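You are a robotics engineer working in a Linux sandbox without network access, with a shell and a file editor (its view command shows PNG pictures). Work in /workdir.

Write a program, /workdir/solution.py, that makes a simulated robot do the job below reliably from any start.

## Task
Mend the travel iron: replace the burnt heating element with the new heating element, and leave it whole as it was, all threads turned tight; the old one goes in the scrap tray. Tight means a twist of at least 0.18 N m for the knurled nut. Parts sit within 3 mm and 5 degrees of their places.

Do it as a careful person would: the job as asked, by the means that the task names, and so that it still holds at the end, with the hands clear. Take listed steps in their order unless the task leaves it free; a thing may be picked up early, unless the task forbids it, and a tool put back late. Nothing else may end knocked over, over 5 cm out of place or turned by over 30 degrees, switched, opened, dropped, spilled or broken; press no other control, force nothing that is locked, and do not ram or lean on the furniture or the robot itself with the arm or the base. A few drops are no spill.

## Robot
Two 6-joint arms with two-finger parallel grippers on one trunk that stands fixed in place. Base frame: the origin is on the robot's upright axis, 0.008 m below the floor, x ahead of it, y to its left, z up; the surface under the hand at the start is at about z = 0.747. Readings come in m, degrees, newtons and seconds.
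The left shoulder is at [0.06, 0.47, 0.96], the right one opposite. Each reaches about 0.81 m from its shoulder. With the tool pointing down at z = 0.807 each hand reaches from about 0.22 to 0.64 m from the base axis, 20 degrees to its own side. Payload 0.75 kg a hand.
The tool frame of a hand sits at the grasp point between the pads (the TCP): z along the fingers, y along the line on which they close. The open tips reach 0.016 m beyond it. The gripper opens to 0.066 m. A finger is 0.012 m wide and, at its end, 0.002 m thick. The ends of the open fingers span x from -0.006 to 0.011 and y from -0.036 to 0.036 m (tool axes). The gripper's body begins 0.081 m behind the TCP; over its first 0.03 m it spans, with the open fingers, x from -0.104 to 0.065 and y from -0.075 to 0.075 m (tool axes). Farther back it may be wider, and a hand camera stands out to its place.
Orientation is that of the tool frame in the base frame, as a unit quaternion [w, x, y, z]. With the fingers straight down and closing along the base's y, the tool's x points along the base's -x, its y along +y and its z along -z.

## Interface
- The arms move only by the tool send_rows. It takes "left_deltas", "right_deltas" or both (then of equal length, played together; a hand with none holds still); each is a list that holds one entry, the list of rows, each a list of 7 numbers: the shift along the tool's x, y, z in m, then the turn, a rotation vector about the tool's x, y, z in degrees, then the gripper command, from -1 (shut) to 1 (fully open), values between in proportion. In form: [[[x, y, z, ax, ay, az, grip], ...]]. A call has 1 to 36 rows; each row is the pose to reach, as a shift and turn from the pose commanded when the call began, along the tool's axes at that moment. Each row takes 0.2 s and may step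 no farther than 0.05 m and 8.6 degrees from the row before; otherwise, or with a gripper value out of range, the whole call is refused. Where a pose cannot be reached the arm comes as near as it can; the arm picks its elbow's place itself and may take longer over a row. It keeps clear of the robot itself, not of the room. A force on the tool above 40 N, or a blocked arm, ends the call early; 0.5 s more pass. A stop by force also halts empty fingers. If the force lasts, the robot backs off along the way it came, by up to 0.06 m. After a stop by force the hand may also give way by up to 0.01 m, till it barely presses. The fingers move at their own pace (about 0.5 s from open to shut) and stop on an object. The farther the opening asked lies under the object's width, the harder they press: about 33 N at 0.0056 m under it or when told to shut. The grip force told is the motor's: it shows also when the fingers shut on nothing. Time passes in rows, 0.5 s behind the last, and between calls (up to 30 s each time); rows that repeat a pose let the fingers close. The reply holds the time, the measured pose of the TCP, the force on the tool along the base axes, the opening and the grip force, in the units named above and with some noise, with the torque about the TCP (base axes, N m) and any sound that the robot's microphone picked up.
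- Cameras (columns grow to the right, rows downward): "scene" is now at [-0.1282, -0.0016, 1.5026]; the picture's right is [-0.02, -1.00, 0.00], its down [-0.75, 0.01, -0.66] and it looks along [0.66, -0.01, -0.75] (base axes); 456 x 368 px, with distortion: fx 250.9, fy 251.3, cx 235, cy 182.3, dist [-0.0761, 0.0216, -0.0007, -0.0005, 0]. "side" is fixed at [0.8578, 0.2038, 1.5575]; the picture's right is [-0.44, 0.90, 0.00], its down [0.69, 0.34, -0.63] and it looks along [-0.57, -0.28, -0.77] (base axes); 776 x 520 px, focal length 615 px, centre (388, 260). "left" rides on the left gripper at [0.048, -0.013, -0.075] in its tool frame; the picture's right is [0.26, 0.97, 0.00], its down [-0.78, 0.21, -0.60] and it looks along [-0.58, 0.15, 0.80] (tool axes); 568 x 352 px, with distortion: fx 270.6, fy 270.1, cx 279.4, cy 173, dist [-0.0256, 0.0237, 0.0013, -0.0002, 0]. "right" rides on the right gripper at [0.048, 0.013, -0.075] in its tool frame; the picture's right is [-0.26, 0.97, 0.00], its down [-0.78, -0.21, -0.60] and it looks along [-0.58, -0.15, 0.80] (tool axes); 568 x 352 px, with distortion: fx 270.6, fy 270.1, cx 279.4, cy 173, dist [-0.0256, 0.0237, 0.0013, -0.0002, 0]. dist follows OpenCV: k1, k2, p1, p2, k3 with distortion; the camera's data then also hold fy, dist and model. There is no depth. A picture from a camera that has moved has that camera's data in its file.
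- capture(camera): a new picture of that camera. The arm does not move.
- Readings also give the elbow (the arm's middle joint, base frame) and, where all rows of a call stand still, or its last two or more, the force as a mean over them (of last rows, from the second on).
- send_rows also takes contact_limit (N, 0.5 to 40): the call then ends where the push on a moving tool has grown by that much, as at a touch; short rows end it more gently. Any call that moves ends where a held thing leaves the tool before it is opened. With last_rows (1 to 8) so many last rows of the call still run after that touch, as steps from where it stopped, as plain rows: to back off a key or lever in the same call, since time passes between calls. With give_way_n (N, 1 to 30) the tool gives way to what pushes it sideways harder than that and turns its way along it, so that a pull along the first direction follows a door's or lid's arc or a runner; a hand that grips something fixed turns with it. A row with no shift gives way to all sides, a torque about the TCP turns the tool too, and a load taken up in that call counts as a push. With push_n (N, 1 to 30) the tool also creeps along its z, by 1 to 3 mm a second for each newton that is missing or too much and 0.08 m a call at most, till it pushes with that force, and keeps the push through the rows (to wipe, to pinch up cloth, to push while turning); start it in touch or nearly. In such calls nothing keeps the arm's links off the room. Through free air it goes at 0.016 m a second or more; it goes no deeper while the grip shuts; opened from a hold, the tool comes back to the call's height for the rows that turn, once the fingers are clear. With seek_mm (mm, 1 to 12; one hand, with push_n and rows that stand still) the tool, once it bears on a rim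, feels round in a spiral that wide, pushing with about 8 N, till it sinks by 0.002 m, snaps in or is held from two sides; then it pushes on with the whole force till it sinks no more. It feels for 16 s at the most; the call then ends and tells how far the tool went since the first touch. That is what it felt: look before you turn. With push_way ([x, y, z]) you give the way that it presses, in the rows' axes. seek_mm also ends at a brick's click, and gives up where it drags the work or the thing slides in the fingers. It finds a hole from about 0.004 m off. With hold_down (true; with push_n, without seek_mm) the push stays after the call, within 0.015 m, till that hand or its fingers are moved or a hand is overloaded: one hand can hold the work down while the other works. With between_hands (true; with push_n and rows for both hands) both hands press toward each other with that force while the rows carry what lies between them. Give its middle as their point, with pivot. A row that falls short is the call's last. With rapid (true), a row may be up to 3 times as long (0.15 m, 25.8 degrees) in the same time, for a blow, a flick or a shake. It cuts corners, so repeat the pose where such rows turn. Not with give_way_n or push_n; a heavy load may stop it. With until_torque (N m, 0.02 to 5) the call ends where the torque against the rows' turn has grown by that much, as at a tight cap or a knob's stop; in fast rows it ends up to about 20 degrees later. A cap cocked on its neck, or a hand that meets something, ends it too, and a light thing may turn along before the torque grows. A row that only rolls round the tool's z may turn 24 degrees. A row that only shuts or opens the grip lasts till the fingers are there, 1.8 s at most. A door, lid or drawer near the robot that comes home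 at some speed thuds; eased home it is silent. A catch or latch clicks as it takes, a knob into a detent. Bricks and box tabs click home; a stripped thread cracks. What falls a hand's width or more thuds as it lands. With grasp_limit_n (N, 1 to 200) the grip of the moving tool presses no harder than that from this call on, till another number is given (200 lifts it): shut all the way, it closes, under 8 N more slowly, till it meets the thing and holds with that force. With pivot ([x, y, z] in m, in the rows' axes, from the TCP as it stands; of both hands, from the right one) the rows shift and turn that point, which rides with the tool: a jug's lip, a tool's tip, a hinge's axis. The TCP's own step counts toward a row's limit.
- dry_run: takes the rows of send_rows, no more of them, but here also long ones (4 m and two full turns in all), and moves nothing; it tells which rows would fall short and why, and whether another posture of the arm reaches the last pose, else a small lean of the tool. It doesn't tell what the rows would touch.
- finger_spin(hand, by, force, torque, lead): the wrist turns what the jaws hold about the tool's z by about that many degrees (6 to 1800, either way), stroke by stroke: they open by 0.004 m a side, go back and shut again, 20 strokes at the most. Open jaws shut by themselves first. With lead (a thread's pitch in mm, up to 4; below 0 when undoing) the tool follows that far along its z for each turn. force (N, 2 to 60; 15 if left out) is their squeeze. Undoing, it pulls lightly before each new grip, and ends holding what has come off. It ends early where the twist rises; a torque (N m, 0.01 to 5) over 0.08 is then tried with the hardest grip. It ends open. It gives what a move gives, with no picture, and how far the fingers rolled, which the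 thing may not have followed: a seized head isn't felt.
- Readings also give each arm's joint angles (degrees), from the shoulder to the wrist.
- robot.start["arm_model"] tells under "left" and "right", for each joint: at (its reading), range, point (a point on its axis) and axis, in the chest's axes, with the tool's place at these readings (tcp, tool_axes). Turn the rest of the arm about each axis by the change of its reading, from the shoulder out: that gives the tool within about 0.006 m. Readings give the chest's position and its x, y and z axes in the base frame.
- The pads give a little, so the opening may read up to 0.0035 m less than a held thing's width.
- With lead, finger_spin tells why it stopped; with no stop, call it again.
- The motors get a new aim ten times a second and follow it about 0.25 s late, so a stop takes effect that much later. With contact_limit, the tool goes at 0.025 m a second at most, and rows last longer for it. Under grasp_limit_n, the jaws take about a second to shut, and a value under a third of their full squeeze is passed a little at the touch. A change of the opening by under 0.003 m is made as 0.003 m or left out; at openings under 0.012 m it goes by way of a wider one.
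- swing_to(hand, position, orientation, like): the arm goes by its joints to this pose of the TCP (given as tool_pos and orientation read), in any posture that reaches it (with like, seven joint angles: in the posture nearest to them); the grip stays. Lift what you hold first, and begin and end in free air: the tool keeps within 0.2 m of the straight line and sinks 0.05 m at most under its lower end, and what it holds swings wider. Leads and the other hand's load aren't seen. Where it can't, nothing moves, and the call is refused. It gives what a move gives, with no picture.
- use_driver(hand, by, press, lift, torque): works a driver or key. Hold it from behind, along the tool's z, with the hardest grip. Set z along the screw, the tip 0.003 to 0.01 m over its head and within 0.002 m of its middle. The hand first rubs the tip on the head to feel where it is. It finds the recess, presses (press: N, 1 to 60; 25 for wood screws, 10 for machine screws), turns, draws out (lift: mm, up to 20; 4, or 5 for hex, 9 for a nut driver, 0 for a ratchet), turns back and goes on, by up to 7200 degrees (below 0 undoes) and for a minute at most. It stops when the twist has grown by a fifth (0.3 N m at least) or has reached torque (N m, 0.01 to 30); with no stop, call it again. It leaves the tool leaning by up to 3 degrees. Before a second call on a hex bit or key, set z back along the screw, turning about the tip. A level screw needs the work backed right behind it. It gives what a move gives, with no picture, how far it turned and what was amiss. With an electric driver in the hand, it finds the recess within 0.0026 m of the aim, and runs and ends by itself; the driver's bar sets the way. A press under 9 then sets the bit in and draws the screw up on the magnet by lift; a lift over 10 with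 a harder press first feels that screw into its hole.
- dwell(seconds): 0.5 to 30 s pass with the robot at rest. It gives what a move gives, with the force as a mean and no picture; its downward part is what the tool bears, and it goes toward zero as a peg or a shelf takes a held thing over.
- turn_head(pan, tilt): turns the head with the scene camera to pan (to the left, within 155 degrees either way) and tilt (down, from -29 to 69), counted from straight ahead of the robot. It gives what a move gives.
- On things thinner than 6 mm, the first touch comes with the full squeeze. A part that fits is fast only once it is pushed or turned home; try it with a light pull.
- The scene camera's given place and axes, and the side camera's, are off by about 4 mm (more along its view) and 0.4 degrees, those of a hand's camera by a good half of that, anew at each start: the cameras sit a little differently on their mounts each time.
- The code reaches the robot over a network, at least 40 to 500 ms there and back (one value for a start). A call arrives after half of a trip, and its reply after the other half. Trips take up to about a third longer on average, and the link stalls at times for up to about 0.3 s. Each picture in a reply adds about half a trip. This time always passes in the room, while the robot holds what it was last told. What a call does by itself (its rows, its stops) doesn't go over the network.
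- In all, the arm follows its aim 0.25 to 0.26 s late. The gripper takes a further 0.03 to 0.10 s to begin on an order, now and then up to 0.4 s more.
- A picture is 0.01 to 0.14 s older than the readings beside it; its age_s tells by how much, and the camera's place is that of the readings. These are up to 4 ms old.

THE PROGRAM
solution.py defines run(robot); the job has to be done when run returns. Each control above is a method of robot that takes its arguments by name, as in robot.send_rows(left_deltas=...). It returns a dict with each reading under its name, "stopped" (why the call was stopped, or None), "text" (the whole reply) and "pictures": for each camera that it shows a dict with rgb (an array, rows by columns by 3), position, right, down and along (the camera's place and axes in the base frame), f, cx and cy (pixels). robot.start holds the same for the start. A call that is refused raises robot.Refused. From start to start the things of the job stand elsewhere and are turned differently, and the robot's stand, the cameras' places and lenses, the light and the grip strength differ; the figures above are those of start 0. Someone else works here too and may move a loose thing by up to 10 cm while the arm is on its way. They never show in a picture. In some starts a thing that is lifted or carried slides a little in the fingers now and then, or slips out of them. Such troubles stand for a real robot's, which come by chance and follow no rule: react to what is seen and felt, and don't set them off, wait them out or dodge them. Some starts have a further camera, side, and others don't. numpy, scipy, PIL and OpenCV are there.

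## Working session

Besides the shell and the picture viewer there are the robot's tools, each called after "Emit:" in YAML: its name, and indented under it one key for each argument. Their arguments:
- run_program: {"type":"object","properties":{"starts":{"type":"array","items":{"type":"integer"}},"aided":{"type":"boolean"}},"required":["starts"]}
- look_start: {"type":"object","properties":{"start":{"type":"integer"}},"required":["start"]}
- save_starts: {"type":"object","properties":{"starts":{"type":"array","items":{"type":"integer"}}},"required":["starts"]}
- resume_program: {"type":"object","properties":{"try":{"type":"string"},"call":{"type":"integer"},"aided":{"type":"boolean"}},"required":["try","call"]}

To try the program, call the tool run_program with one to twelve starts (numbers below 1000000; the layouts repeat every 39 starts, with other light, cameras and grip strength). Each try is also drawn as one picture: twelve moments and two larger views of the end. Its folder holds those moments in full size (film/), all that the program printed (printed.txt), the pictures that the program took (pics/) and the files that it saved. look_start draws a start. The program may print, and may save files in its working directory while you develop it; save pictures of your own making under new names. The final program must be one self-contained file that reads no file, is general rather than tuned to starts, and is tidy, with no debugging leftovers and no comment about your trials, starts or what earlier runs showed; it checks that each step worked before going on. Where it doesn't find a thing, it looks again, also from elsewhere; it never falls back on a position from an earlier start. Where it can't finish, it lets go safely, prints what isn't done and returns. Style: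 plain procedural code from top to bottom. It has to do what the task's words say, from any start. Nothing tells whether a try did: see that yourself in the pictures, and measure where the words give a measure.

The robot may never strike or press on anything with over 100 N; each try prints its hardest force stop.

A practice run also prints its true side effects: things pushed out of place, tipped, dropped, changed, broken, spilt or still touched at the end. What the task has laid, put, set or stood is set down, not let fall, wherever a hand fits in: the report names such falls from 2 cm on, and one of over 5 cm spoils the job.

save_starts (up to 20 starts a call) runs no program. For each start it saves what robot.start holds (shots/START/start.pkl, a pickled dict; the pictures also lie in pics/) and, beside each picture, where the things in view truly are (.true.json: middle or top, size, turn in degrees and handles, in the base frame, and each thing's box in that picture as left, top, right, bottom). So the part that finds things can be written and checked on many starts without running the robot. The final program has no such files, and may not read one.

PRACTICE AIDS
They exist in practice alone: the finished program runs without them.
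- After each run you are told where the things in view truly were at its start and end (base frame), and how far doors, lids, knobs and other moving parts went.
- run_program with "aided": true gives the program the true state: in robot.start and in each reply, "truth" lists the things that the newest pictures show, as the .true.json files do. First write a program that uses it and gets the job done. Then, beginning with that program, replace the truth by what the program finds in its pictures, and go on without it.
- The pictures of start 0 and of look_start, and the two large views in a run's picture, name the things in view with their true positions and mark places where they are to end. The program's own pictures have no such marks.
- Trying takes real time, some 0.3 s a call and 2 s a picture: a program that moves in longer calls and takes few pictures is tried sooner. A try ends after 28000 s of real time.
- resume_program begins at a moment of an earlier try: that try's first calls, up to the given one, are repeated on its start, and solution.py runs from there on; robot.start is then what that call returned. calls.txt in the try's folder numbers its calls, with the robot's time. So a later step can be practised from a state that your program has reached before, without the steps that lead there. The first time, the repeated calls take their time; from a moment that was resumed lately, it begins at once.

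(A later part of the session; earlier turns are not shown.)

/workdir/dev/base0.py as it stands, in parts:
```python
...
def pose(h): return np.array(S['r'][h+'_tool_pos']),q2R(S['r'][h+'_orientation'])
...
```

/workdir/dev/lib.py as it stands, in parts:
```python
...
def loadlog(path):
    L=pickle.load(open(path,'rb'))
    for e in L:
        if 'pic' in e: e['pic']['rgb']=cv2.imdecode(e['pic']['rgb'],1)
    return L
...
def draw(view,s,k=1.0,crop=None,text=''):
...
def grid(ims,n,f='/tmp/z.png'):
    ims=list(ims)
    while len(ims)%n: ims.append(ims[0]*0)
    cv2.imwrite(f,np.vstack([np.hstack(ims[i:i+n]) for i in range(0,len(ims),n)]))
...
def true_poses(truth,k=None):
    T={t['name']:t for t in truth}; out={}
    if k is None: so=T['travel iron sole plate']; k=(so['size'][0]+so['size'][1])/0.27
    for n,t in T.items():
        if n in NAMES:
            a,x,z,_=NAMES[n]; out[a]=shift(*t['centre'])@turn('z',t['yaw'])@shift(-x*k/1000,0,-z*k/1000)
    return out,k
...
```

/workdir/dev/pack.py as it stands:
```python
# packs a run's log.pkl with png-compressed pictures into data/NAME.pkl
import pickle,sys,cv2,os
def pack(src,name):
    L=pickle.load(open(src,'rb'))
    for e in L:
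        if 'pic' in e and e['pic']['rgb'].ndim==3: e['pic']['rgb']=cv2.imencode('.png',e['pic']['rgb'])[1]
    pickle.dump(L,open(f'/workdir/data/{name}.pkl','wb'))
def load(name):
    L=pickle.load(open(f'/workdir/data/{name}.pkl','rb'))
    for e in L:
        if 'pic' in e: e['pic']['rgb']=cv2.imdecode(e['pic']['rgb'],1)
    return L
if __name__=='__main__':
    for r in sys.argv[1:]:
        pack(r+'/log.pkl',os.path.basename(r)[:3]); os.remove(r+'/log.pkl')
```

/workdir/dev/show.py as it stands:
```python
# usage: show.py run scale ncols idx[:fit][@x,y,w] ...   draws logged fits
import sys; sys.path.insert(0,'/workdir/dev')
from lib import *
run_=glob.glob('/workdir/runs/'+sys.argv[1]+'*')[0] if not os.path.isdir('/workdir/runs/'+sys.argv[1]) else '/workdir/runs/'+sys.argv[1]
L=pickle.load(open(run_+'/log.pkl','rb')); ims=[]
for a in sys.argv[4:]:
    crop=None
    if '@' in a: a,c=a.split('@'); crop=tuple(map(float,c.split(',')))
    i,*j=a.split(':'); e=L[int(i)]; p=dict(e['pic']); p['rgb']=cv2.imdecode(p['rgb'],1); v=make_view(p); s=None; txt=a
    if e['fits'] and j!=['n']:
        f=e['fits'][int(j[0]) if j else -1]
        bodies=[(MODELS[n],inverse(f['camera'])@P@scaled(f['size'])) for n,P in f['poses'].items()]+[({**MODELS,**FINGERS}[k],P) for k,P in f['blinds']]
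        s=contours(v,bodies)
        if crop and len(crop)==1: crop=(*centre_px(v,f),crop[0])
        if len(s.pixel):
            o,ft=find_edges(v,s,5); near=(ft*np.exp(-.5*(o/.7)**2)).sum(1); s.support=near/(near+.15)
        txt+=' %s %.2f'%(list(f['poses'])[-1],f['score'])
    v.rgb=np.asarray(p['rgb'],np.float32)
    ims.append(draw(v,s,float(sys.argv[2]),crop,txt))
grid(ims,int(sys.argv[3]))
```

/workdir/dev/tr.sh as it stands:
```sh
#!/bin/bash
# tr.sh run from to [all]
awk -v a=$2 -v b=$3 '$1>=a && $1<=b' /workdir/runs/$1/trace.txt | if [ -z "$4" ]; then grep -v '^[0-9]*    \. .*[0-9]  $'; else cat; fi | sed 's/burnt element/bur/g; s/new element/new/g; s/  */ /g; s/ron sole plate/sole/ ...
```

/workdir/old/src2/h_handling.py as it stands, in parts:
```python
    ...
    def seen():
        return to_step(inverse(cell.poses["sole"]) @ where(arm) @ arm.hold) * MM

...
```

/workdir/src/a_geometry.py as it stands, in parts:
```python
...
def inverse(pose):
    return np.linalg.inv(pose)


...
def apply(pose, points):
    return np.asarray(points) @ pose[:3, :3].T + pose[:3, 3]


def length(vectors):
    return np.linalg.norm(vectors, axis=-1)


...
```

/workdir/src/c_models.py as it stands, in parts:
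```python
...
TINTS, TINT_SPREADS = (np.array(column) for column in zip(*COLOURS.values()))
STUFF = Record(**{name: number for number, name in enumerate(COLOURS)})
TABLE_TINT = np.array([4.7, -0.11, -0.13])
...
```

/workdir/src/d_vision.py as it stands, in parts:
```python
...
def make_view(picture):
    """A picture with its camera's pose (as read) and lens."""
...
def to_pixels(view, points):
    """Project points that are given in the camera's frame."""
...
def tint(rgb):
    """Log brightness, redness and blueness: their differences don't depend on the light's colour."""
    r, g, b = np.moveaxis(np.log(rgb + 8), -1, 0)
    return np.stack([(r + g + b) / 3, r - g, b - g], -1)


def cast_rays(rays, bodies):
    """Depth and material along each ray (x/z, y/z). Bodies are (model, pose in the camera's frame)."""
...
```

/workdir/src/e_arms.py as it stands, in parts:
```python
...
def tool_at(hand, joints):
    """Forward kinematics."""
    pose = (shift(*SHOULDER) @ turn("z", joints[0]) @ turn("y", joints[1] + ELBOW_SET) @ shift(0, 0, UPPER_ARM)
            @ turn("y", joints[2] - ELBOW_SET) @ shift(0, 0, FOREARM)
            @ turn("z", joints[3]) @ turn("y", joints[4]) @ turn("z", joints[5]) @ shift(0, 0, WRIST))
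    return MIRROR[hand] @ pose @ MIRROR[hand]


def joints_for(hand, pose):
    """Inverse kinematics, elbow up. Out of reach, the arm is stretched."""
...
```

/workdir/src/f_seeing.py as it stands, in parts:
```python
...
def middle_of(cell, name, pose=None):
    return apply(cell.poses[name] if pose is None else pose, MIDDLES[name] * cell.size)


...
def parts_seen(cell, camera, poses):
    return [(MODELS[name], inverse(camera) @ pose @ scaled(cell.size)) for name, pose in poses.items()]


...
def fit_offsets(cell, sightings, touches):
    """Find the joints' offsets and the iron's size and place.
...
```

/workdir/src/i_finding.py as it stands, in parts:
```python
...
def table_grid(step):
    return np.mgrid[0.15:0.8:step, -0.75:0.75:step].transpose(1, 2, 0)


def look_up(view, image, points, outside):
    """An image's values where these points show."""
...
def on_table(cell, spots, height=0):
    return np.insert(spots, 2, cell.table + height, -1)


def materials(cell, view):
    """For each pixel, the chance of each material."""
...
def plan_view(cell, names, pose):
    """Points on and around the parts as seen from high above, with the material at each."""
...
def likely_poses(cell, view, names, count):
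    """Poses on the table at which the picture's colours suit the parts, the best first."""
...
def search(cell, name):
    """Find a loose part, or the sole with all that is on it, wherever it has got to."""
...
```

```bash
cd /workdir && cat > dev/leans.py <<'E'
import sys; sys.path.insert(0,'/workdir/dev')
from lib import *
import re,collections
R=collections.defaultdict(list)
for r in sorted(sum((glob.glob('/workdir/runs/'+p+'*') for p in sys.argv[2:]),[])):
    if not os.path.exists(r+'/log.pkl'): continue
    L=open(r+'/trace.txt').read().splitlines(); k=1; P=pickle.load(open(r+'/log.pkl','rb'))
    for i,l in enumerate(L):
        m=re.search(r'calib size (\S+) table (\S+)',l)
        if m: k=float(m[1]); table=float(m[2])
        if 'take_hold' in l and sys.argv[1] in l:
            hand=l.split()[2]; name=' '.join(l.split()[3:])
            for j in range(i+1,min(i+55,len(L))):
                if 'TROUBLE' in L[j]: break
                m=re.search(r' fit (\d+) ',L[j])
                if m: pose=P[int(m[1])]['fits'][-1]['poses'][name]
                m=re.search(r'home_in.* q \[(.*)\]',L[j])
                if m: T=inverse(pose)@tool_at(hand,np.array(m[1].split(),float)); lean=np.degrees(np.arcsin(T[2,0])); nose=np.degrees(np.arcsin(-T[0,2]))
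                m=re.search(r'op(\S+) (\S+)',L[j])
                if m and 'Mz' in L[j] and float(m[2])>20:
                    drop='left the tool' in ' '.join(L[j+1:j+4])
                    if abs(lean)>6: R[round(lean/12)*12,round(nose/12)*12].append('%.0f%s(%s h%.0f)'%(float(m[1])/k,'D' if drop else '',r[15:17],(pose[2,3]+.012*k-table)*1e3))
                    break
for k in sorted(R): print(k,' '.join(R[k]))
E
python3 dev/leans.py element 028 029 030 031 032 033 034 035 037
```

```text
(-36, -36) 55(35 h12) 55(35 h1)
(-24, -24) 57(28 h15)
(-24, 24) 45(34 h13) 55(34 h13) 49(34 h-0) 49(37 h0) 46(37 h0) 46(37 h0) 46(37 h0) 46(37 h0) 46(37 h0) 46(37 h0)
(-12, -12) 55(33 h13) 56(33 h1) 55(34 h14) 56(35 h1) 55(35 h13) 55(37 h12) 55(37 h12)
(-12, 12) 50(28 h13) 50(29 h0) 49(29 h12) 54(30 h9) 43(34 h-1) 50(34 h11) 55(34 h14) 55(37 h0)
(12, -12) 50(28 h11) 56(35 h13) 55(35 h12)
(24, -24) 55(37 h11)
(24, 24) 45(29 h14) 51(29 h14) 50(30 h15) 55(34 h14) 55(35 h13)
(36, 36) 50(30 h10) 50(30 h0) 51(30 h1)
```

```bash
cd /workdir && for s in 780 784; do b=$(grep "TROUBLE" runs/037_start$s/trace.txt | head -1 | cut -d' ' -f1); echo $s $b; dev/tr.sh 037_start$s 0 $b | grep "candidate\|calib" | awk '{if($1!=n){printf "\n%s ",$1; n=$1; c=0} if(c++<3){$1="";$2="";printf "%s",$0}}' | cut -c1-130; echo; done; for s in 785 786; do b=$(grep "TROUBLE" runs/037_start$s/trace.txt | head -1 | cut -d' ' -f1); dev/tr.sh 037_start$s $((b-4)) $((b+7)) | cut -c1-110 | awk '{if($1!=n){n=$1;c=0} if(c++<3) print}'; done
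```

```text
780 53

13   0.65 0.70 [398.9 -0.1 759.3]  0.36 0.55 [412.7 48.1 746.4]  0.27 0.41 [399.1 -9. 754.8]
19   0.61 0.69 [404.8 -18.1 761.6]  0.35 0.54 [408.6 14.1 767.5]  0.61 0.69 [404.8 -18.1 761.5]
22   0.62 0.75 [387.5 -15.7 763.2]  0.61 0.73 [387.5 -16.2 763.8]  0.44 0.58 [393.8 24.3 774.3]
26   0.63 0.61 [398.7 -20.6 766.4]  0.37 0.48 [401.4 15.4 769.3]  0.63 0.61 [398.7 -20.6 766.4]
30   0.63 0.63 [386.6 -27.8 762.8]  0.63 0.63 [386.6 -27.8 762.8]  0.37 0.56 [397.1 10. 769.6]
33   0.64 0.78 [401.5 -27.3 759.6]  0.30 0.57 [408.4 16.4 771.8]  0.64 0.78 [401.5 -27.3 759.6]
39   0.57 0.75 [394.8 4.2 759.1]  0.58 0.75 [394.7 4.1 759.1]  0.42 0.57 [404. 46.3 768.8]
42   0.70 0.60 [379.3 -4.3 762.6]  0.38 0.55 [387.2 25.9 765.2]  0.70 0.60 [379.3 -4.3 762.6]
46   0.66 0.70 [392.3 -5.1 763.2]  0.66 0.70 [392.3 -5.1 763.2]  0.29 0.61 [402.4 28.7 759.5]
50   0.45 0.71 [385.6 -21.7 755.3]  0.44 0.70 [385.8 -21.5 755.5]  0.29 0.53 [394.5 26.6 780.6]
53   0.65 0.71 [395.8 -9.5 757.8]  0.66 0.73 [395.7 -9.5 757.8]  0.43 0.54 [402.3 28.6 760.5]

784 53

12   0.32 0.45 [ 449.8 -192.8 796.7]  0.60 0.53 [ 503.3 -200.7 768.3]  0.16 0.35 [ 435.3 -179.8 764.4]
18   0.64 0.63 [ 499.2 -192. 769.6]  0.26 0.42 [ 442.1 -168.7 795.3]  0.64 0.63 [ 499.2 -192. 769.6]
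22   0.62 0.63 [ 498.8 -190.1 769.8]  0.31 0.54 [ 464.3 -179.7 769.3]  0.61 0.63 [ 498.8 -190.1 769.8]
26   0.60 0.59 [ 503.6 -191.1 773. ]  0.12 0.13 [ 686.3 -725.2 749.6]  0.23 0.33 [ 499.8 -190.6 765.3]
30   0.69 0.61 [ 502. -195.8 777.2]  0.34 0.38 [ 472.2 -181.9 782.5]  0.69 0.61 [ 502. -195.8 777.2]
33   0.66 0.58 [ 499.2 -196.3 775.3]  0.66 0.58 [ 499.2 -196.3 775.3]  0.44 0.47 [ 463.9 -180.2 781.2]
39   0.61 0.55 [ 502.7 -194.4 769.4]  0.61 0.55 [ 502.6 -194.4 769.4]  0.38 0.38 [ 457.1 -192.5 796.3]
42   0.64 0.53 [ 495.2 -192.6 772.3]  0.64 0.53 [ 495.2 -192.6 772.3]  0.32 0.41 [ 451.4 -179.1 764.8]
46   0.60 0.55 [ 503.7 -198.3 770.8]  0.28 0.45 [ 458.9 -189.8 792.1]  0.60 0.55 [ 503.7 -198.3 770.8]
50   0.67 0.60 [ 495.9 -203.2 772.3]  0.37 0.36 [ 467.3 -188. 782.2]  0.67 0.60 [ 495.9 -203.2 772.3]
53   0.64 0.70 [ 500.6 -204.3 769.3]  0.30 0.53 [ 451.2 -187.6 782.3]  0.64 0.70 [ 500.7 -204.3 769.3]

124 candidate 0.28 0.43 [323.2 759.4 772.9]
124 candidate 0.26 0.45 [308.2 714.2 810.5]
124 candidate 0.55 0.21 [290.7 720.7 785.5]
128 fit 24 new 0.08 [-0.2 -0.2 7.2 -3.1 2.3 -0.5] tilt11.5 ERR [-111.7 1020. 25.2] 29 t19
128 fit 24 new 0.08 [-2.9 -0.6 7.5 -1.7 4.3 -0.7] tilt11.5 ERR [-117.2 1013. 37.4] 29 t19
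128 fit 24 new 0.10 [-4.7 0.1 8.3 2.7 8. -1.4] tilt11.8 ERR [-121.8 1007. 50.2] 28 t19
131 candidate 0.08 0.09 [275.4 742.3 797.2]
131 candidate 0.19 0.10 [461.2 756.2 761.2]
131 candidate 0.18 0.12 [432.5 733.6 796.6]
343 fit 47 sole 0.67 [-1.1 0.6 -0.3 -0. -0. 0.3] tilt0.1 ERR [2.6 0.9 0.8] 1 t0
343 take_hold left new 
347 fit 48 new 0.06 [ 5.3 8.8 11.1 -3.2 -4.9 2.1] tilt5.8 ERR [ 58.6 -61.7 12.8] 5 t0
347 fit 48 new 0.08 [ 2.5 8.4 -1.6 3.1 -7.4 0.9] tilt7.8 ERR [ 49.1 -63.2 12. ] 3 t0
347 fit 48 new 0.12 [-2.9 4. 19.5 5.1 -4.7 1.3] tilt6.9 ERR [ 36.9 -68.9 45.2] 4 t0
353 candidate 0.14 0.15 [317.8 19.5 770.4]
353 candidate 0.63 0.53 [264.2 57.7 741.4]
353 candidate 0.63 0.51 [262.9 53.8 747.8]
```

```bash
cd /workdir && dev/tr.sh 037_start785 70 160 | grep "candidate\|STEP\|TROUB" | awk '/cand/{if($1!=n){printf "\n%s ",$1; n=$1; c=0} if($3>0.42){$1="";$2="";printf "%s",$0};next}{printf "\n%s",$0}' | cut -c1-150; cat > /tmp/p.py <<'E'
import sys; sys.path.insert(0,'/workdir/dev')
from lib import *
L=loadlog('runs/037_start785/log.pkl'); print([(i,e['n'],e['cam']) for i,e in enumerate(L) if 70<e['n']<160])
L=loadlog('runs/037_start780/log.pkl'); print([(i,e['n'],e['cam']) for i,e in enumerate(L) if 45<e['n']<54])
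E
python3 /tmp/p.py; cat dev/mshow.py
```

```text
81 STEP 2 survey new
90 
93 
97 
101 
104   0.48 0.19 [ 372.1 -272.2 757.6]  0.46 0.19 [ 387.1 -184.3 791.7]  0.49 0.18 [ 397.6 -167.5 803.1]  0.47 0.19 [ 368.5 -292.5 757.7]  0.45 0.17 [ 
109 
113 
117   0.47 0.17 [ 370.2 -172.6 790.2]  0.50 0.23 [ 397.1 -260.2 762. ]  0.48 0.21 [ 381.7 -177.3 794.8]
121 
124   0.55 0.21 [290.7 720.7 785.5]  0.46 0.35 [284.5 754.2 774.9]
128 TROUBLE the new is not where it was
131 
138 
142 
145 
148   0.43 0.24 [ 372.4 -265.4 753.9]  0.49 0.19 [ 372.3 -272.7 757.5]  0.48 0.17 [ 388.5 -186.3 791.4]  0.43 0.19 [ 417.1 -220.9 777.7]  0.48 0.19 [ 
152   0.43 0.41 [509.9 736.7 758.4]
155   0.64 0.29 [ 400.8 -270.8 753. ]  0.61 0.28 [ 388.4 -245.5 768.5]  0.45 0.29 [ 395.7 -262.2 749.3]  0.44 0.28 [ 376.8 -225.2 773.4]  0.43 0.27 [ 
160 STEP 2 survey new
[(13, 87, 'scene'), (14, 90, 'left'), (15, 93, 'left'), (16, 97, 'left'), (17, 101, 'left'), (18, 104, 'left'), (19, 109, 'left'), (20, 113, 'left'), (21, 117, 'left'), (22, 121, 'left'), (23, 124, 'left'), (24, 128, 'left'), (25, 131, 'left'), (26, 135, 'scene'), (27, 138, 'left'), (28, 142, 'left'), (29, 145, 'left'), (30, 148, 'left'), (31, 152, 'left'), (32, 155, 'left')]
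[(9, 46, 'right'), (10, 50, 'right'), (11, 53, 'right')]
# usage: mshow.py scale ncols run/idx[:fit][@w] ...
import sys,subprocess,cv2,numpy as np
ims=[]
for a in sys.argv[3:]:
    r,i=a.split('/'); subprocess.run(['python3','/workdir/dev/show.py',r.replace('_','_start'),sys.argv[1],'1',i]); ims.append(cv2.imread('/tmp/z.png'))
n=int(sys.argv[2])
while len(ims)%n: ims.append(ims[0]*0)
cv2.imwrite('/tmp/z.png',np.vstack([np.hstack(ims[i:i+n]) for i in range(0,len(ims),n)]))
```

```bash
cd /workdir && cat > /tmp/p.py <<'E'
import sys; sys.path.insert(0,'/workdir/dev')
from lib import *
import lib; lib.LOG=lambda *a:None
S=pickle.load(open('runs/037_start785/states.pkl','rb')); i,cell=pickle.loads(S[81])
L=loadlog('runs/037_start785/log.pkl'); ims=[]
for i in (13,32):
    v=make_view(L[i]['pic']); ch=materials(cell,v); ims.append(draw(v,None,1.2,(228,184,594) if i==13 else None))
    v.rgb=np.dstack([ch[...,STUFF.copper],ch[...,STUFF.cloth],ch[...,0]]).astype(np.float32)*255; ims.append(draw(v,None,1.2,(228,184,594) if i==13 else None))
    v=make_view(L[i]['pic']); px=np.rint(to_pixels(v,apply(inverse(v.pose),np.array([.396,-.266,.757])))).astype(int)
    P=ch[px[1]-3:px[1]+4,px[0]-3:px[0]+4].mean((0,1)); print([(list(vars(STUFF))[k],P[k].round(2)) for k in np.argsort(-P)[:3]], tint(v.rgb)[px[1]-3:px[1]+4,px[0]-3:px[0]+4].mean((0,1)),np.median(tint(v.rgb)[ch[...,0]>.8],0))
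grid(ims,2)
E
python3 /tmp/p.py; sed -n 1,32p src/b_mesh.py | grep -A22 "Record\|STUFF\|MATER" | head -34
```

```text
[('cloth', np.float64(0.82)), ('copper', np.float64(0.1)), ('hole', np.float64(0.03))] [ 3.96   0.688 -0.447] [ 4.6   -0.055 -0.071]
[('cloth', np.float64(0.54)), ('copper', np.float64(0.33)), ('hole', np.float64(0.06))] [ 4.184  0.631 -0.416] [ 4.749 -0.07  -0.202]
    return Record(points=np.vstack(points), faces=np.vstack(faces), stuff=np.array(face_stuff),
                  edges=np.vstack([e.reshape(-1, 2) for e in edges]), creased=np.concatenate(creased),
                  sides=np.vstack([s.reshape(-1, 2, 3) for s in sides]))


def lathe(x, y, profile, corners=20):
    """Rings about an upright axis, from (radius, z) pairs."""
    a = np.arange(corners) * 2 * np.pi / corners
    return np.array([np.c_[x + r * np.cos(a), y + r * np.sin(a), np.full(corners, z)] for r, z in profile])
```

View /tmp/z.png

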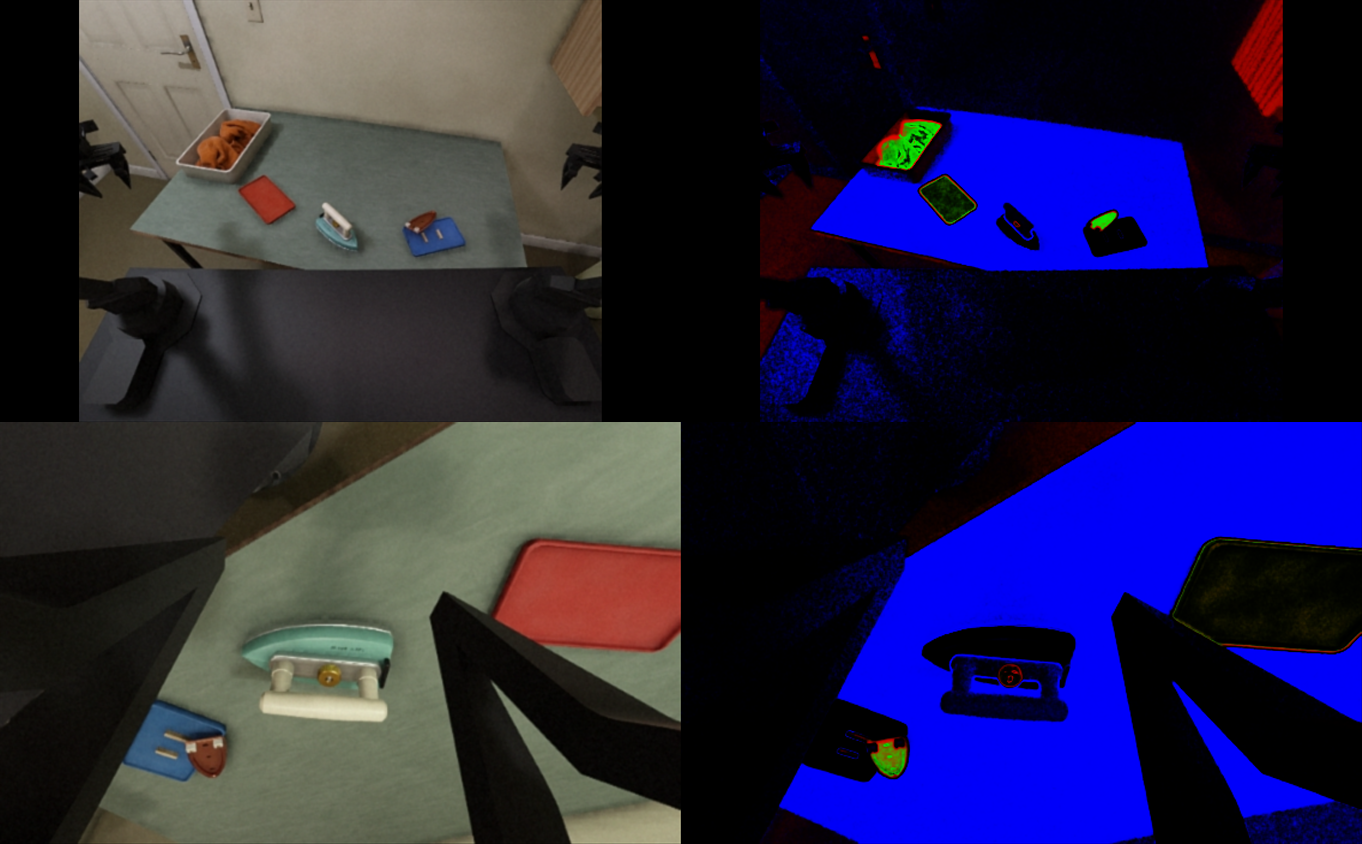

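```bash
cd /workdir && grep -n -B3 -A24 "TABLE_TINT =" src/*.py | cut -d- -f3- | cut -c1-140; cat dev/t_spot.py; cat dev/pack.py | head -20; du -sh shots runs; df -h /workdir | tail -1
```

```text
}
TINTS, TINT_SPREADS = (np.array(column) for column in zip(*COLOURS.values()))
STUFF = Record(**{name: number for number, name in enumerate(COLOURS)})
0.13])
REAR_PIN, FRONT_PIN = -43.4, 52.5


def iron_outline(heel, nose, half, z):
    return outline(heel, nose, half, z, heel + 0.228 * (nose - heel), 2.73, 0.129, 3.2, 6.3)


def holes(z, outer, middle):
    return [("hole", lathe(x, 0, [(r, z), (r, z + 0.05)], 14))
            for x, r in ((REAR_PIN, outer), (0, middle), (FRONT_PIN, outer))]


def element_model(metal, ceramic):
    plate = [outline(-57.8, 81.9, 29.5, z, -28.5, 2.57, 0.089, 3.5, 2.6) for z in (12.1, 15.6)]
    rim = tube(outline(-47.6, 72.2, 24.2, 19.4, -21.4, 2.4, 0.063, 5, 0)[1:-1], 4.1)
    blocks = [(ceramic, [rounded_box(-57.3, -46.6, y - 6.4, y + 6.4, 0.5, z, 2) for z in (15.6, 24.4)], 1)
              for y in (-19.1, 19.1)]
    contacts = [("brass", lathe(-51.9, y, [(2.1, 24.4), (2.1, 25.5)], 10)) for y in (-19.1, 19.1)]
    return mesh((metal, plate), (metal, rim), *blocks, *contacts, *holes(15.6, 4.6, 3.8))


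def finger_model(side):
    wedge = np.array([[(28.4, 7.3, -65.6), (28.4, 28.5, -65.6), (-28.1, 28.5, -65.6), (-28.1, 7.3, -65.6)],
                      [(9.4, 0.1, 16), (9.4, 2.1, 16), (-0.4, 2.1, 16), (-0.4, 0.1, 16)]])
from lib import *
from offline import truth_of
def rep(cell,v,names,true):
    t=time.time(); c=likely_poses(cell,v,names,4); m=shift(*MIDDLES[names[0]])
    return names[0][:3]+' '+' '.join('%.2f/%.0f/%.0f'%(s,1e3*length(gap(p@m,true@m)[:2]),length(gap(p,true)[3:])) for s,_,p in c)+' t%.1f'%(time.time()-t)
cell=Record(size=1.0,table=.74)
for d in sorted(glob.glob('/workdir/runs/017_start*')):
    L=loadlog(d+'/log.pkl'); P,k=true_poses(list(truth_of(int(d.split('start')[1])).values()))
    v=make_view(L[0]['pic']); print(d[-7:],rep(cell,v,['sole','hood','nut','handle'],P['sole']),'|',rep(cell,v,['new element'],P['new element']))
    print('   hand',rep(cell,make_view(L[1]['pic']),['sole','hood','nut','handle'],P['sole']),'|',rep(cell,make_view(L[12]['pic']),['new element'],P['new element']))
# packs a run's log.pkl with png-compressed pictures into data/NAME.pkl
import pickle,sys,cv2,os
def pack(src,name):
    L=pickle.load(open(src,'rb'))
    for e in L:
        if 'pic' in e and e['pic']['rgb'].ndim==3: e['pic']['rgb']=cv2.imencode('.png',e['pic']['rgb'])[1]
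    pickle.dump(L,open(f'/workdir/data/{name}.pkl','wb'))
def load(name):
    L=pickle.load(open(f'/workdir/data/{name}.pkl','rb'))
    for e in L:
        if 'pic' in e: e['pic']['rgb']=cv2.imdecode(e['pic']['rgb'],1)
    return L
if __name__=='__main__':
    for r in sys.argv[1:]:
        pack(r+'/log.pkl',os.path.basename(r)[:3]); os.remove(r+'/log.pkl')
254M	shots
3.1G	runs
/dev/vda        252G  4.9G   77G   6% /
```

Emit:
save_starts:
  starts: [3900,3901,3902,3903,3904,3905,3906,3907,3908,3909,3910,3911,3912,3913,3914,3915,3916,3917,3918,3919]

```text
shots/3900: start.pkl, pics/000_scene.true.json, pics/000_right.true.json, pics/000_left.true.json, pics/000_side.true.json
shots/3901: start.pkl, pics/000_scene.true.json, pics/000_right.true.json, pics/000_left.true.json, pics/000_side.true.json
shots/3902: start.pkl, pics/000_scene.true.json, pics/000_right.true.json, pics/000_left.true.json, pics/000_side.true.json
shots/3903: start.pkl, pics/000_scene.true.json, pics/000_right.true.json, pics/000_left.true.json, pics/000_side.true.json
shots/3904: start.pkl, pics/000_scene.true.json, pics/000_right.true.json, pics/000_left.true.json, pics/000_side.true.json
shots/3905: start.pkl, pics/000_scene.true.json, pics/000_right.true.json, pics/000_left.true.json, pics/000_side.true.json
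shots/3906: start.pkl, pics/000_scene.true.json, pics/000_right.true.json, pics/000_left.true.json, pics/000_side.true.json
shots/3907: start.pkl, pics/000_scene.true.json, pics/000_right.true.json, pics/000_left.true.json, pics/000_side.true.json
shots/3908: start.pkl, pics/000_scene.true.json, pics/000_right.true.json, pics/000_left.true.json, pics/000_side.true.json
shots/3909: start.pkl, pics/000_scene.true.json, pics/000_right.true.json, pics/000_left.true.json, pics/000_side.true.json
shots/3910: start.pkl, pics/000_scene.true.json, pics/000_right.true.json, pics/000_left.true.json, pics/000_side.true.json
shots/3911: start.pkl, pics/000_scene.true.json, pics/000_right.true.json, pics/000_left.true.json, pics/000_side.true.json
shots/3912: start.pkl, pics/000_scene.true.json, pics/000_right.true.json, pics/000_left.true.json, pics/000_side.true.json
shots/3913: start.pkl, pics/000_scene.true.json, pics/000_right.true.json, pics/000_left.true.json, pics/000_side.true.json
shots/3914: start.pkl, pics/000_scene.true.json, pics/000_right.true.json, pics/000_left.true.json, pics/000_side.true.json
shots/3915: start.pkl, pics/000_scene.true.json, pics/000_right.true.json, pics/000_left.true.json, pics/000_side.true.json
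shots/3916: start.pkl, pics/000_scene.true.json, pics/000_right.true.json, pics/000_left.true.json, pics/000_side.true.json
shots/3917: start.pkl, pics/000_scene.true.json, pics/000_right.true.json, pics/000_left.true.json, pics/000_side.true.json
shots/3918: start.pkl, pics/000_scene.true.json, pics/000_right.true.json, pics/000_left.true.json, pics/000_side.true.json
shots/3919: start.pkl, pics/000_scene.true.json, pics/000_right.true.json, pics/000_left.true.json, pics/000_side.true.json
```

Emit:
save_starts:
  starts: [3920,3921,3922,3923,3924,3925,3926,3927,3928,3929,3930,3931,3932,3933,3934,3935,3936,3937,3938,785]

```text
shots/3920: start.pkl, pics/000_scene.true.json, pics/000_right.true.json, pics/000_left.true.json, pics/000_side.true.json
shots/3921: start.pkl, pics/000_scene.true.json, pics/000_right.true.json, pics/000_left.true.json, pics/000_side.true.json
shots/3922: start.pkl, pics/000_scene.true.json, pics/000_right.true.json, pics/000_left.true.json, pics/000_side.true.json
shots/3923: start.pkl, pics/000_scene.true.json, pics/000_right.true.json, pics/000_left.true.json, pics/000_side.true.json
shots/3924: start.pkl, pics/000_scene.true.json, pics/000_right.true.json, pics/000_left.true.json, pics/000_side.true.json
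shots/3925: start.pkl, pics/000_scene.true.json, pics/000_right.true.json, pics/000_left.true.json, pics/000_side.true.json
shots/3926: start.pkl, pics/000_scene.true.json, pics/000_right.true.json, pics/000_left.true.json, pics/000_side.true.json
shots/3927: start.pkl, pics/000_scene.true.json, pics/000_right.true.json, pics/000_left.true.json, pics/000_side.true.json
shots/3928: start.pkl, pics/000_scene.true.json, pics/000_right.true.json, pics/000_left.true.json, pics/000_side.true.json
shots/3929: start.pkl, pics/000_scene.true.json, pics/000_right.true.json, pics/000_left.true.json, pics/000_side.true.json
shots/3930: start.pkl, pics/000_scene.true.json, pics/000_right.true.json, pics/000_left.true.json, pics/000_side.true.json
shots/3931: start.pkl, pics/000_scene.true.json, pics/000_right.true.json, pics/000_left.true.json, pics/000_side.true.json
shots/3932: start.pkl, pics/000_scene.true.json, pics/000_right.true.json, pics/000_left.true.json, pics/000_side.true.json
shots/3933: start.pkl, pics/000_scene.true.json, pics/000_right.true.json, pics/000_left.true.json, pics/000_side.true.json
shots/3934: start.pkl, pics/000_scene.true.json, pics/000_right.true.json, pics/000_left.true.json, pics/000_side.true.json
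shots/3935: start.pkl, pics/000_scene.true.json, pics/000_right.true.json, pics/000_left.true.json, pics/000_side.true.json
shots/3936: start.pkl, pics/000_scene.true.json, pics/000_right.true.json, pics/000_left.true.json, pics/000_side.true.json
shots/3937: start.pkl, pics/000_scene.true.json, pics/000_right.true.json, pics/000_left.true.json, pics/000_side.true.json
shots/3938: start.pkl, pics/000_scene.true.json, pics/000_right.true.json, pics/000_left.true.json, pics/000_side.true.json
shots/785: start.pkl, pics/000_scene.true.json, pics/000_right.true.json, pics/000_left.true.json, pics/000_side.true.json
```

```bash
cd /workdir && sed -n 1,19p src/c_models.py; cat > dev/t_col.py <<'E'
import sys; sys.path.insert(0,'/workdir/dev')
from lib import *
import collections
def shots():
    for s in sorted(map(int,os.listdir('/workdir/shots'))):
        st=pickle.load(open(f'/workdir/shots/{s}/start.pkl','rb')); T={}
        for f in glob.glob(f'/workdir/shots/{s}/pics/*.true.json'):
            for t in json.load(open(f))['things']: T[t['name']]=t
        if 'travel iron sole plate' not in T: continue
        P,k=true_poses(list(T.values()))
        yield s,st,T,P,Record(size=k,table=P['sole'][2,3],poses={},stack=[])
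def table_of(cell,v):
    tints=tint(v.rgb); samples, table = look_up(v, tints, on_table(cell, table_grid(0.01)), 9).reshape(-1, 3), TABLE_TINT
    for width in (0.12, 0.08, 0.05, 0.04, 0.03, 0.03):
        weights = np.exp(-0.5 * length((samples - table) / [0.6, width, width]) ** 2); table = (weights @ samples + table) / (weights.sum() + 1)
    return table
if __name__=='__main__':
  R=collections.defaultdict(list)
  for s,st,T,P,cell in shots():
    for cam in ('scene','left','right'):
        v=make_view(st['pictures'][cam]); tints=tint(v.rgb); tb=table_of(cell,v); R['TABLE'].append([*tb,s])
        for name,stuff in (('new element','copper'),('hood','teal'),('nut','brass'),('handle','cream')):
            if name not in P: continue
            pts,u=plan_view(cell,[name],P[name]); seen=apply(inverse(v.pose),pts[u>0])
            sh=cast_rays(seen[:,:2]/seen[:,2:],parts_seen(cell,v.pose,P))[1]
            x=look_up(v,tints,pts[u>0][sh==getattr(STUFF,stuff)],9); x=x[x[:,0]<8]-tb
            if stuff=='copper': x=x[x[:,1]>0.15]
            elif stuff=='brass': x=x[x[:,2]<-0.2]
            else: x=x[x[:,0]>-0.7]
            if len(x)>18 or stuff=='brass' and len(x)>8: R[stuff].append([*np.median(x,0),s])
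        for name,stuff,r in (('small orange t-shirt','cloth',.04),('scrap tray','red',.04),('spares tray','blue',.05)):
            if name in T:
                x=look_up(v,tints,T[name]['centre']+np.random.uniform(-r,r,(80,3))*[1,1,0],9); x=x[x[:,0]<8]-tb; x=x[np.abs(x[:,1])>0.2]
                if len(x)>30: R[stuff].append([*np.median(x,0),s])
  for k,x in R.items():
    x=np.array(x); print(k,len(x),*[np.percentile(x[:,j],[0,5,50,95,100]).round(2) for j in range(3)])
E
python3 dev/t_col.py
```

```text
# Tint of each material against the table (see tint): mean and spread. Things lie on the first three.
COLOURS = {
    "table": ((0, 0, 0), (0.35, 0.04, 0.06)),
    "red": ((-0.35, 1.1, -0.06), (0.3, 0.14, 0.18)),
    "blue": ((-0.2, -0.32, 0.52), (0.35, 0.09, 0.1)),
    "teal": ((0.15, -0.28, 0.04), (0.4, 0.09, 0.07)),
    "steel": ((0.3, 0.15, 0.07), (0.4, 0.05, 0.08)),
    "brass": ((-0.3, 0.4, -0.95), (0.4, 0.13, 0.3)),
    "cream": ((0.45, 0.16, -0.02), (0.33, 0.04, 0.08)),
    "copper": ((0.1, 0.55, -0.28), (0.5, 0.19, 0.17)),
    "cloth": ((-0.45, 0.78, -0.45), (0.4, 0.14, 0.18)),
    "soot": ((-0.8, 0.28, 0.1), (0.3, 0.12, 0.12)),
    "black": ((-1.5, 0.14, 0.05), (0.4, 0.15, 0.15)),
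    "hole": ((-0.6, 0.1, 0.1), (0.4, 0.4, 0.4)),
    "bore": ((-1.6, 0.35, -0.7), (0.4, 0.4, 0.6)),
}
TINTS, TINT_SPREADS = (np.array(column) for column in zip(*COLOURS.values()))
STUFF = Record(**{name: number for number, name in enumerate(COLOURS)})
TABLE_TINT = np.array([4.7, -0.11, -0.13])
TABLE 306 [4.27 4.5  4.73 4.98 5.21] [-0.29 -0.19 -0.09 -0.    0.14] [-0.33 -0.25 -0.12 -0.02  0.08]
copper 190 [-0.97 -0.57 -0.24  0.19  0.37] [0.25 0.4  0.58 0.72 0.78] [-0.59 -0.49 -0.32 -0.16  0.01]
teal 175 [-0.41 -0.16  0.07  0.27  0.44] [-0.31 -0.28 -0.21 -0.    0.14] [-0.05 -0.01  0.04  0.09  0.14]
brass 109 [-0.99 -0.74 -0.47 -0.23 -0.05] [0.18 0.25 0.32 0.44 0.52] [-1.17 -0.99 -0.5  -0.33 -0.26]
cream 183 [-0.41  0.02  0.4   0.6   0.71] [-0.02  0.01  0.11  0.17  0.22] [-0.07 -0.04  0.    0.05  0.1 ]
red 194 [-0.92 -0.72 -0.34 -0.11  0.01] [0.85 0.96 1.12 1.29 1.4 ] [-0.48 -0.28 -0.02  0.24  0.36]
blue 189 [-0.67 -0.47 -0.21  0.03  0.12] [-0.49 -0.45 -0.31  0.43  0.57] [-0.32 -0.06  0.49  0.6   0.67]
cloth 30 [-1.02 -0.94 -0.4  -0.21 -0.17] [0.66 0.7  0.81 0.93 1.05] [-1.08 -0.9  -0.6  -0.24 -0.17]
```

```bash
cd /workdir && cat > dev/t_rank.py <<'E'
import sys; sys.path.insert(0,'/workdir/dev')
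from t_col import *
import lib
def setc(**kw):
    for n,(m,s) in kw.items(): TINTS[getattr(STUFF,n)]=m; TINT_SPREADS[getattr(STUFF,n)]=s
V=sys.argv[1]
if V=='B': setc(copper=((-0.05,.58,-.32),(.5,.18,.17)),cloth=((9,9,9),(1,1,1)))
if V=='C': setc(copper=((-0.05,.58,-.32),(.5,.18,.17)),cloth=((-.45,.85,-.7),(.5,.16,.3)))
out=[];cols=[]
for s,st,T,P,cell in shots():
    if s<39 or 'new element' not in P: continue
    v=make_view(st['pictures']['scene']); name='new element'
    c=likely_poses(cell,v,[name],4); m=middle_of(cell,name,P[name])
    rank=next((i for i,p in enumerate(c) if length((middle_of(cell,name,p)-m)[:2])<.05),9)
    pts,u=plan_view(cell,[name],P[name]); ch=materials(cell,v); col=look_up(v,ch,pts[u==STUFF.copper],0)
    cols.append(col[:,STUFF.copper].mean())
    if rank: out.append('%d:%d(%.2f blk%.2f)'%(s,rank,cols[-1],col[:,STUFF.black].mean()))
print(V,len(cols),np.percentile(cols,[0,5,20,50]).round(2),*out)
E
(python3 dev/t_rank.py A; python3 dev/t_rank.py C) & python3 dev/t_rank.py B; wait
```

```text
A 63 [0.1  0.16 0.26 0.35] 785:9(0.10 blk0.02) 1000:2(0.19 blk0.00) 3905:9(0.16 blk0.01) 3908:9(0.16 blk0.05) 3911:1(0.25 blk0.00) 3914:2(0.22 blk0.00) 50003:9(0.12 blk0.02)
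B 63 [0.35 0.43 0.56 0.65] 39:1(0.61 blk0.01) 3908:9(0.35 blk0.05) 3911:9(0.56 blk0.00) 50003:9(0.37 blk0.03)
C 63 [0.21 0.27 0.42 0.55] 44:1(0.21 blk0.01) 3908:3(0.27 blk0.05)
```

```bash
cd /workdir && cat > dev/t_cal.py <<'E'
import sys; sys.path.insert(0,'/workdir/dev')
from lib import *
import lib
LS=lib.least_squares; RES=[]
def ls(f,x,**k):
    r=LS(f,x,**k); RES.append(r); return r
lib.least_squares=ls
for r in sorted(sum((glob.glob('/workdir/runs/'+p+'*') for p in sys.argv[1:]),[])):
    S=pickle.load(open(r+'/states.pkl','rb')); ns=sorted(S); i,cell=pickle.loads(S[ns[1]])
    sight=[]
    for e in pickle.load(open(r+'/log.pkl','rb')):
        if ns[1]<e['n']<=ns[2] and e['cam']!='scene' and len(sight)<10:
            arm=cell.arms[e['cam']=='right']; f=max(e['fits'][1::2],key=lambda f:f['score'])
            j=joints_for(arm.hand,f['camera']@inverse(arm.stated_mount))
            sight.append((arm,j,inverse(f['camera'])@f['poses']['sole']))
    i,c2=pickle.loads(S[ns[2]])
    for a,b in zip(cell.arms,c2.arms): a.mount=b.mount
    try: fit_offsets(cell,sight,[])
    except Trouble: pass
    m=np.abs(RES[-1].fun[:60].reshape(10,6)); print(r[14:],' '.join('%.0f%s'%(x.max(),'xyzabc'[x.argmax()]) for x in m))
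E
python3 dev/t_cal.py 035 037
```

```text
035_start29 2x 1x 1c 1z 2x 2x 1y 1z 2x 2a
035_start30 2x 1x 1a 2x 2y 3a 3x 1a 2y 2y
035_start31 2a 1a 1b 1a 2z 0y 2x 1y 1b 1c
035_start32 1c 2a 2b 1c 1a 1z 2b 1y 1b 1a
035_start33 2c 1z 2z 2b 1a 3a 1c 1c 2a 1z
035_start34 2z 1b 1a 2b 3b 1z 1c 1b 1b 2z
035_start35 3a 1x 1a 1y 2z 2b 1b 1b 1z 3x
035_start36 1b 1b 1x 2b 2z 2z 1b 1b 1x 1y
035_start37 1x 2c 1x 0x 2a 4z 2z 3a 1z 1y
035_start38 4z 1x 3x 2z 2z 2b 1a 1b 1z 2a
037_start34 3z 1c 1c 2x 3b 1z 1z 1b 1b 2z
037_start38 4z 1x 3z 1z 1z 2z 1c 2z 1x 2a
037_start780 2z 1y 2b 1z 3a 3z 3z 2z 18a 1x
037_start781 2b 1b 1x 1a 2x 2b 2a 1z 1x 2a
037_start782 2z 0z 1a 1z 3a 2c 1b 1z 1a 2a
037_start783 2b 1y 1y 1b 2x 1b 1x 1z 0c 2a
037_start784 1x 10b 1a 2b 3b 3b 1z 1z 2b 1a
037_start785 2z 2z 1a 1a 2z 1z 1b 1b 2x 2a
037_start786 1c 1a 1x 1z 1z 1z 2a 0x 2a 1z
037_start787 1c 1a 1z 1z 3a 2z 1b 1z 1c 1a
```

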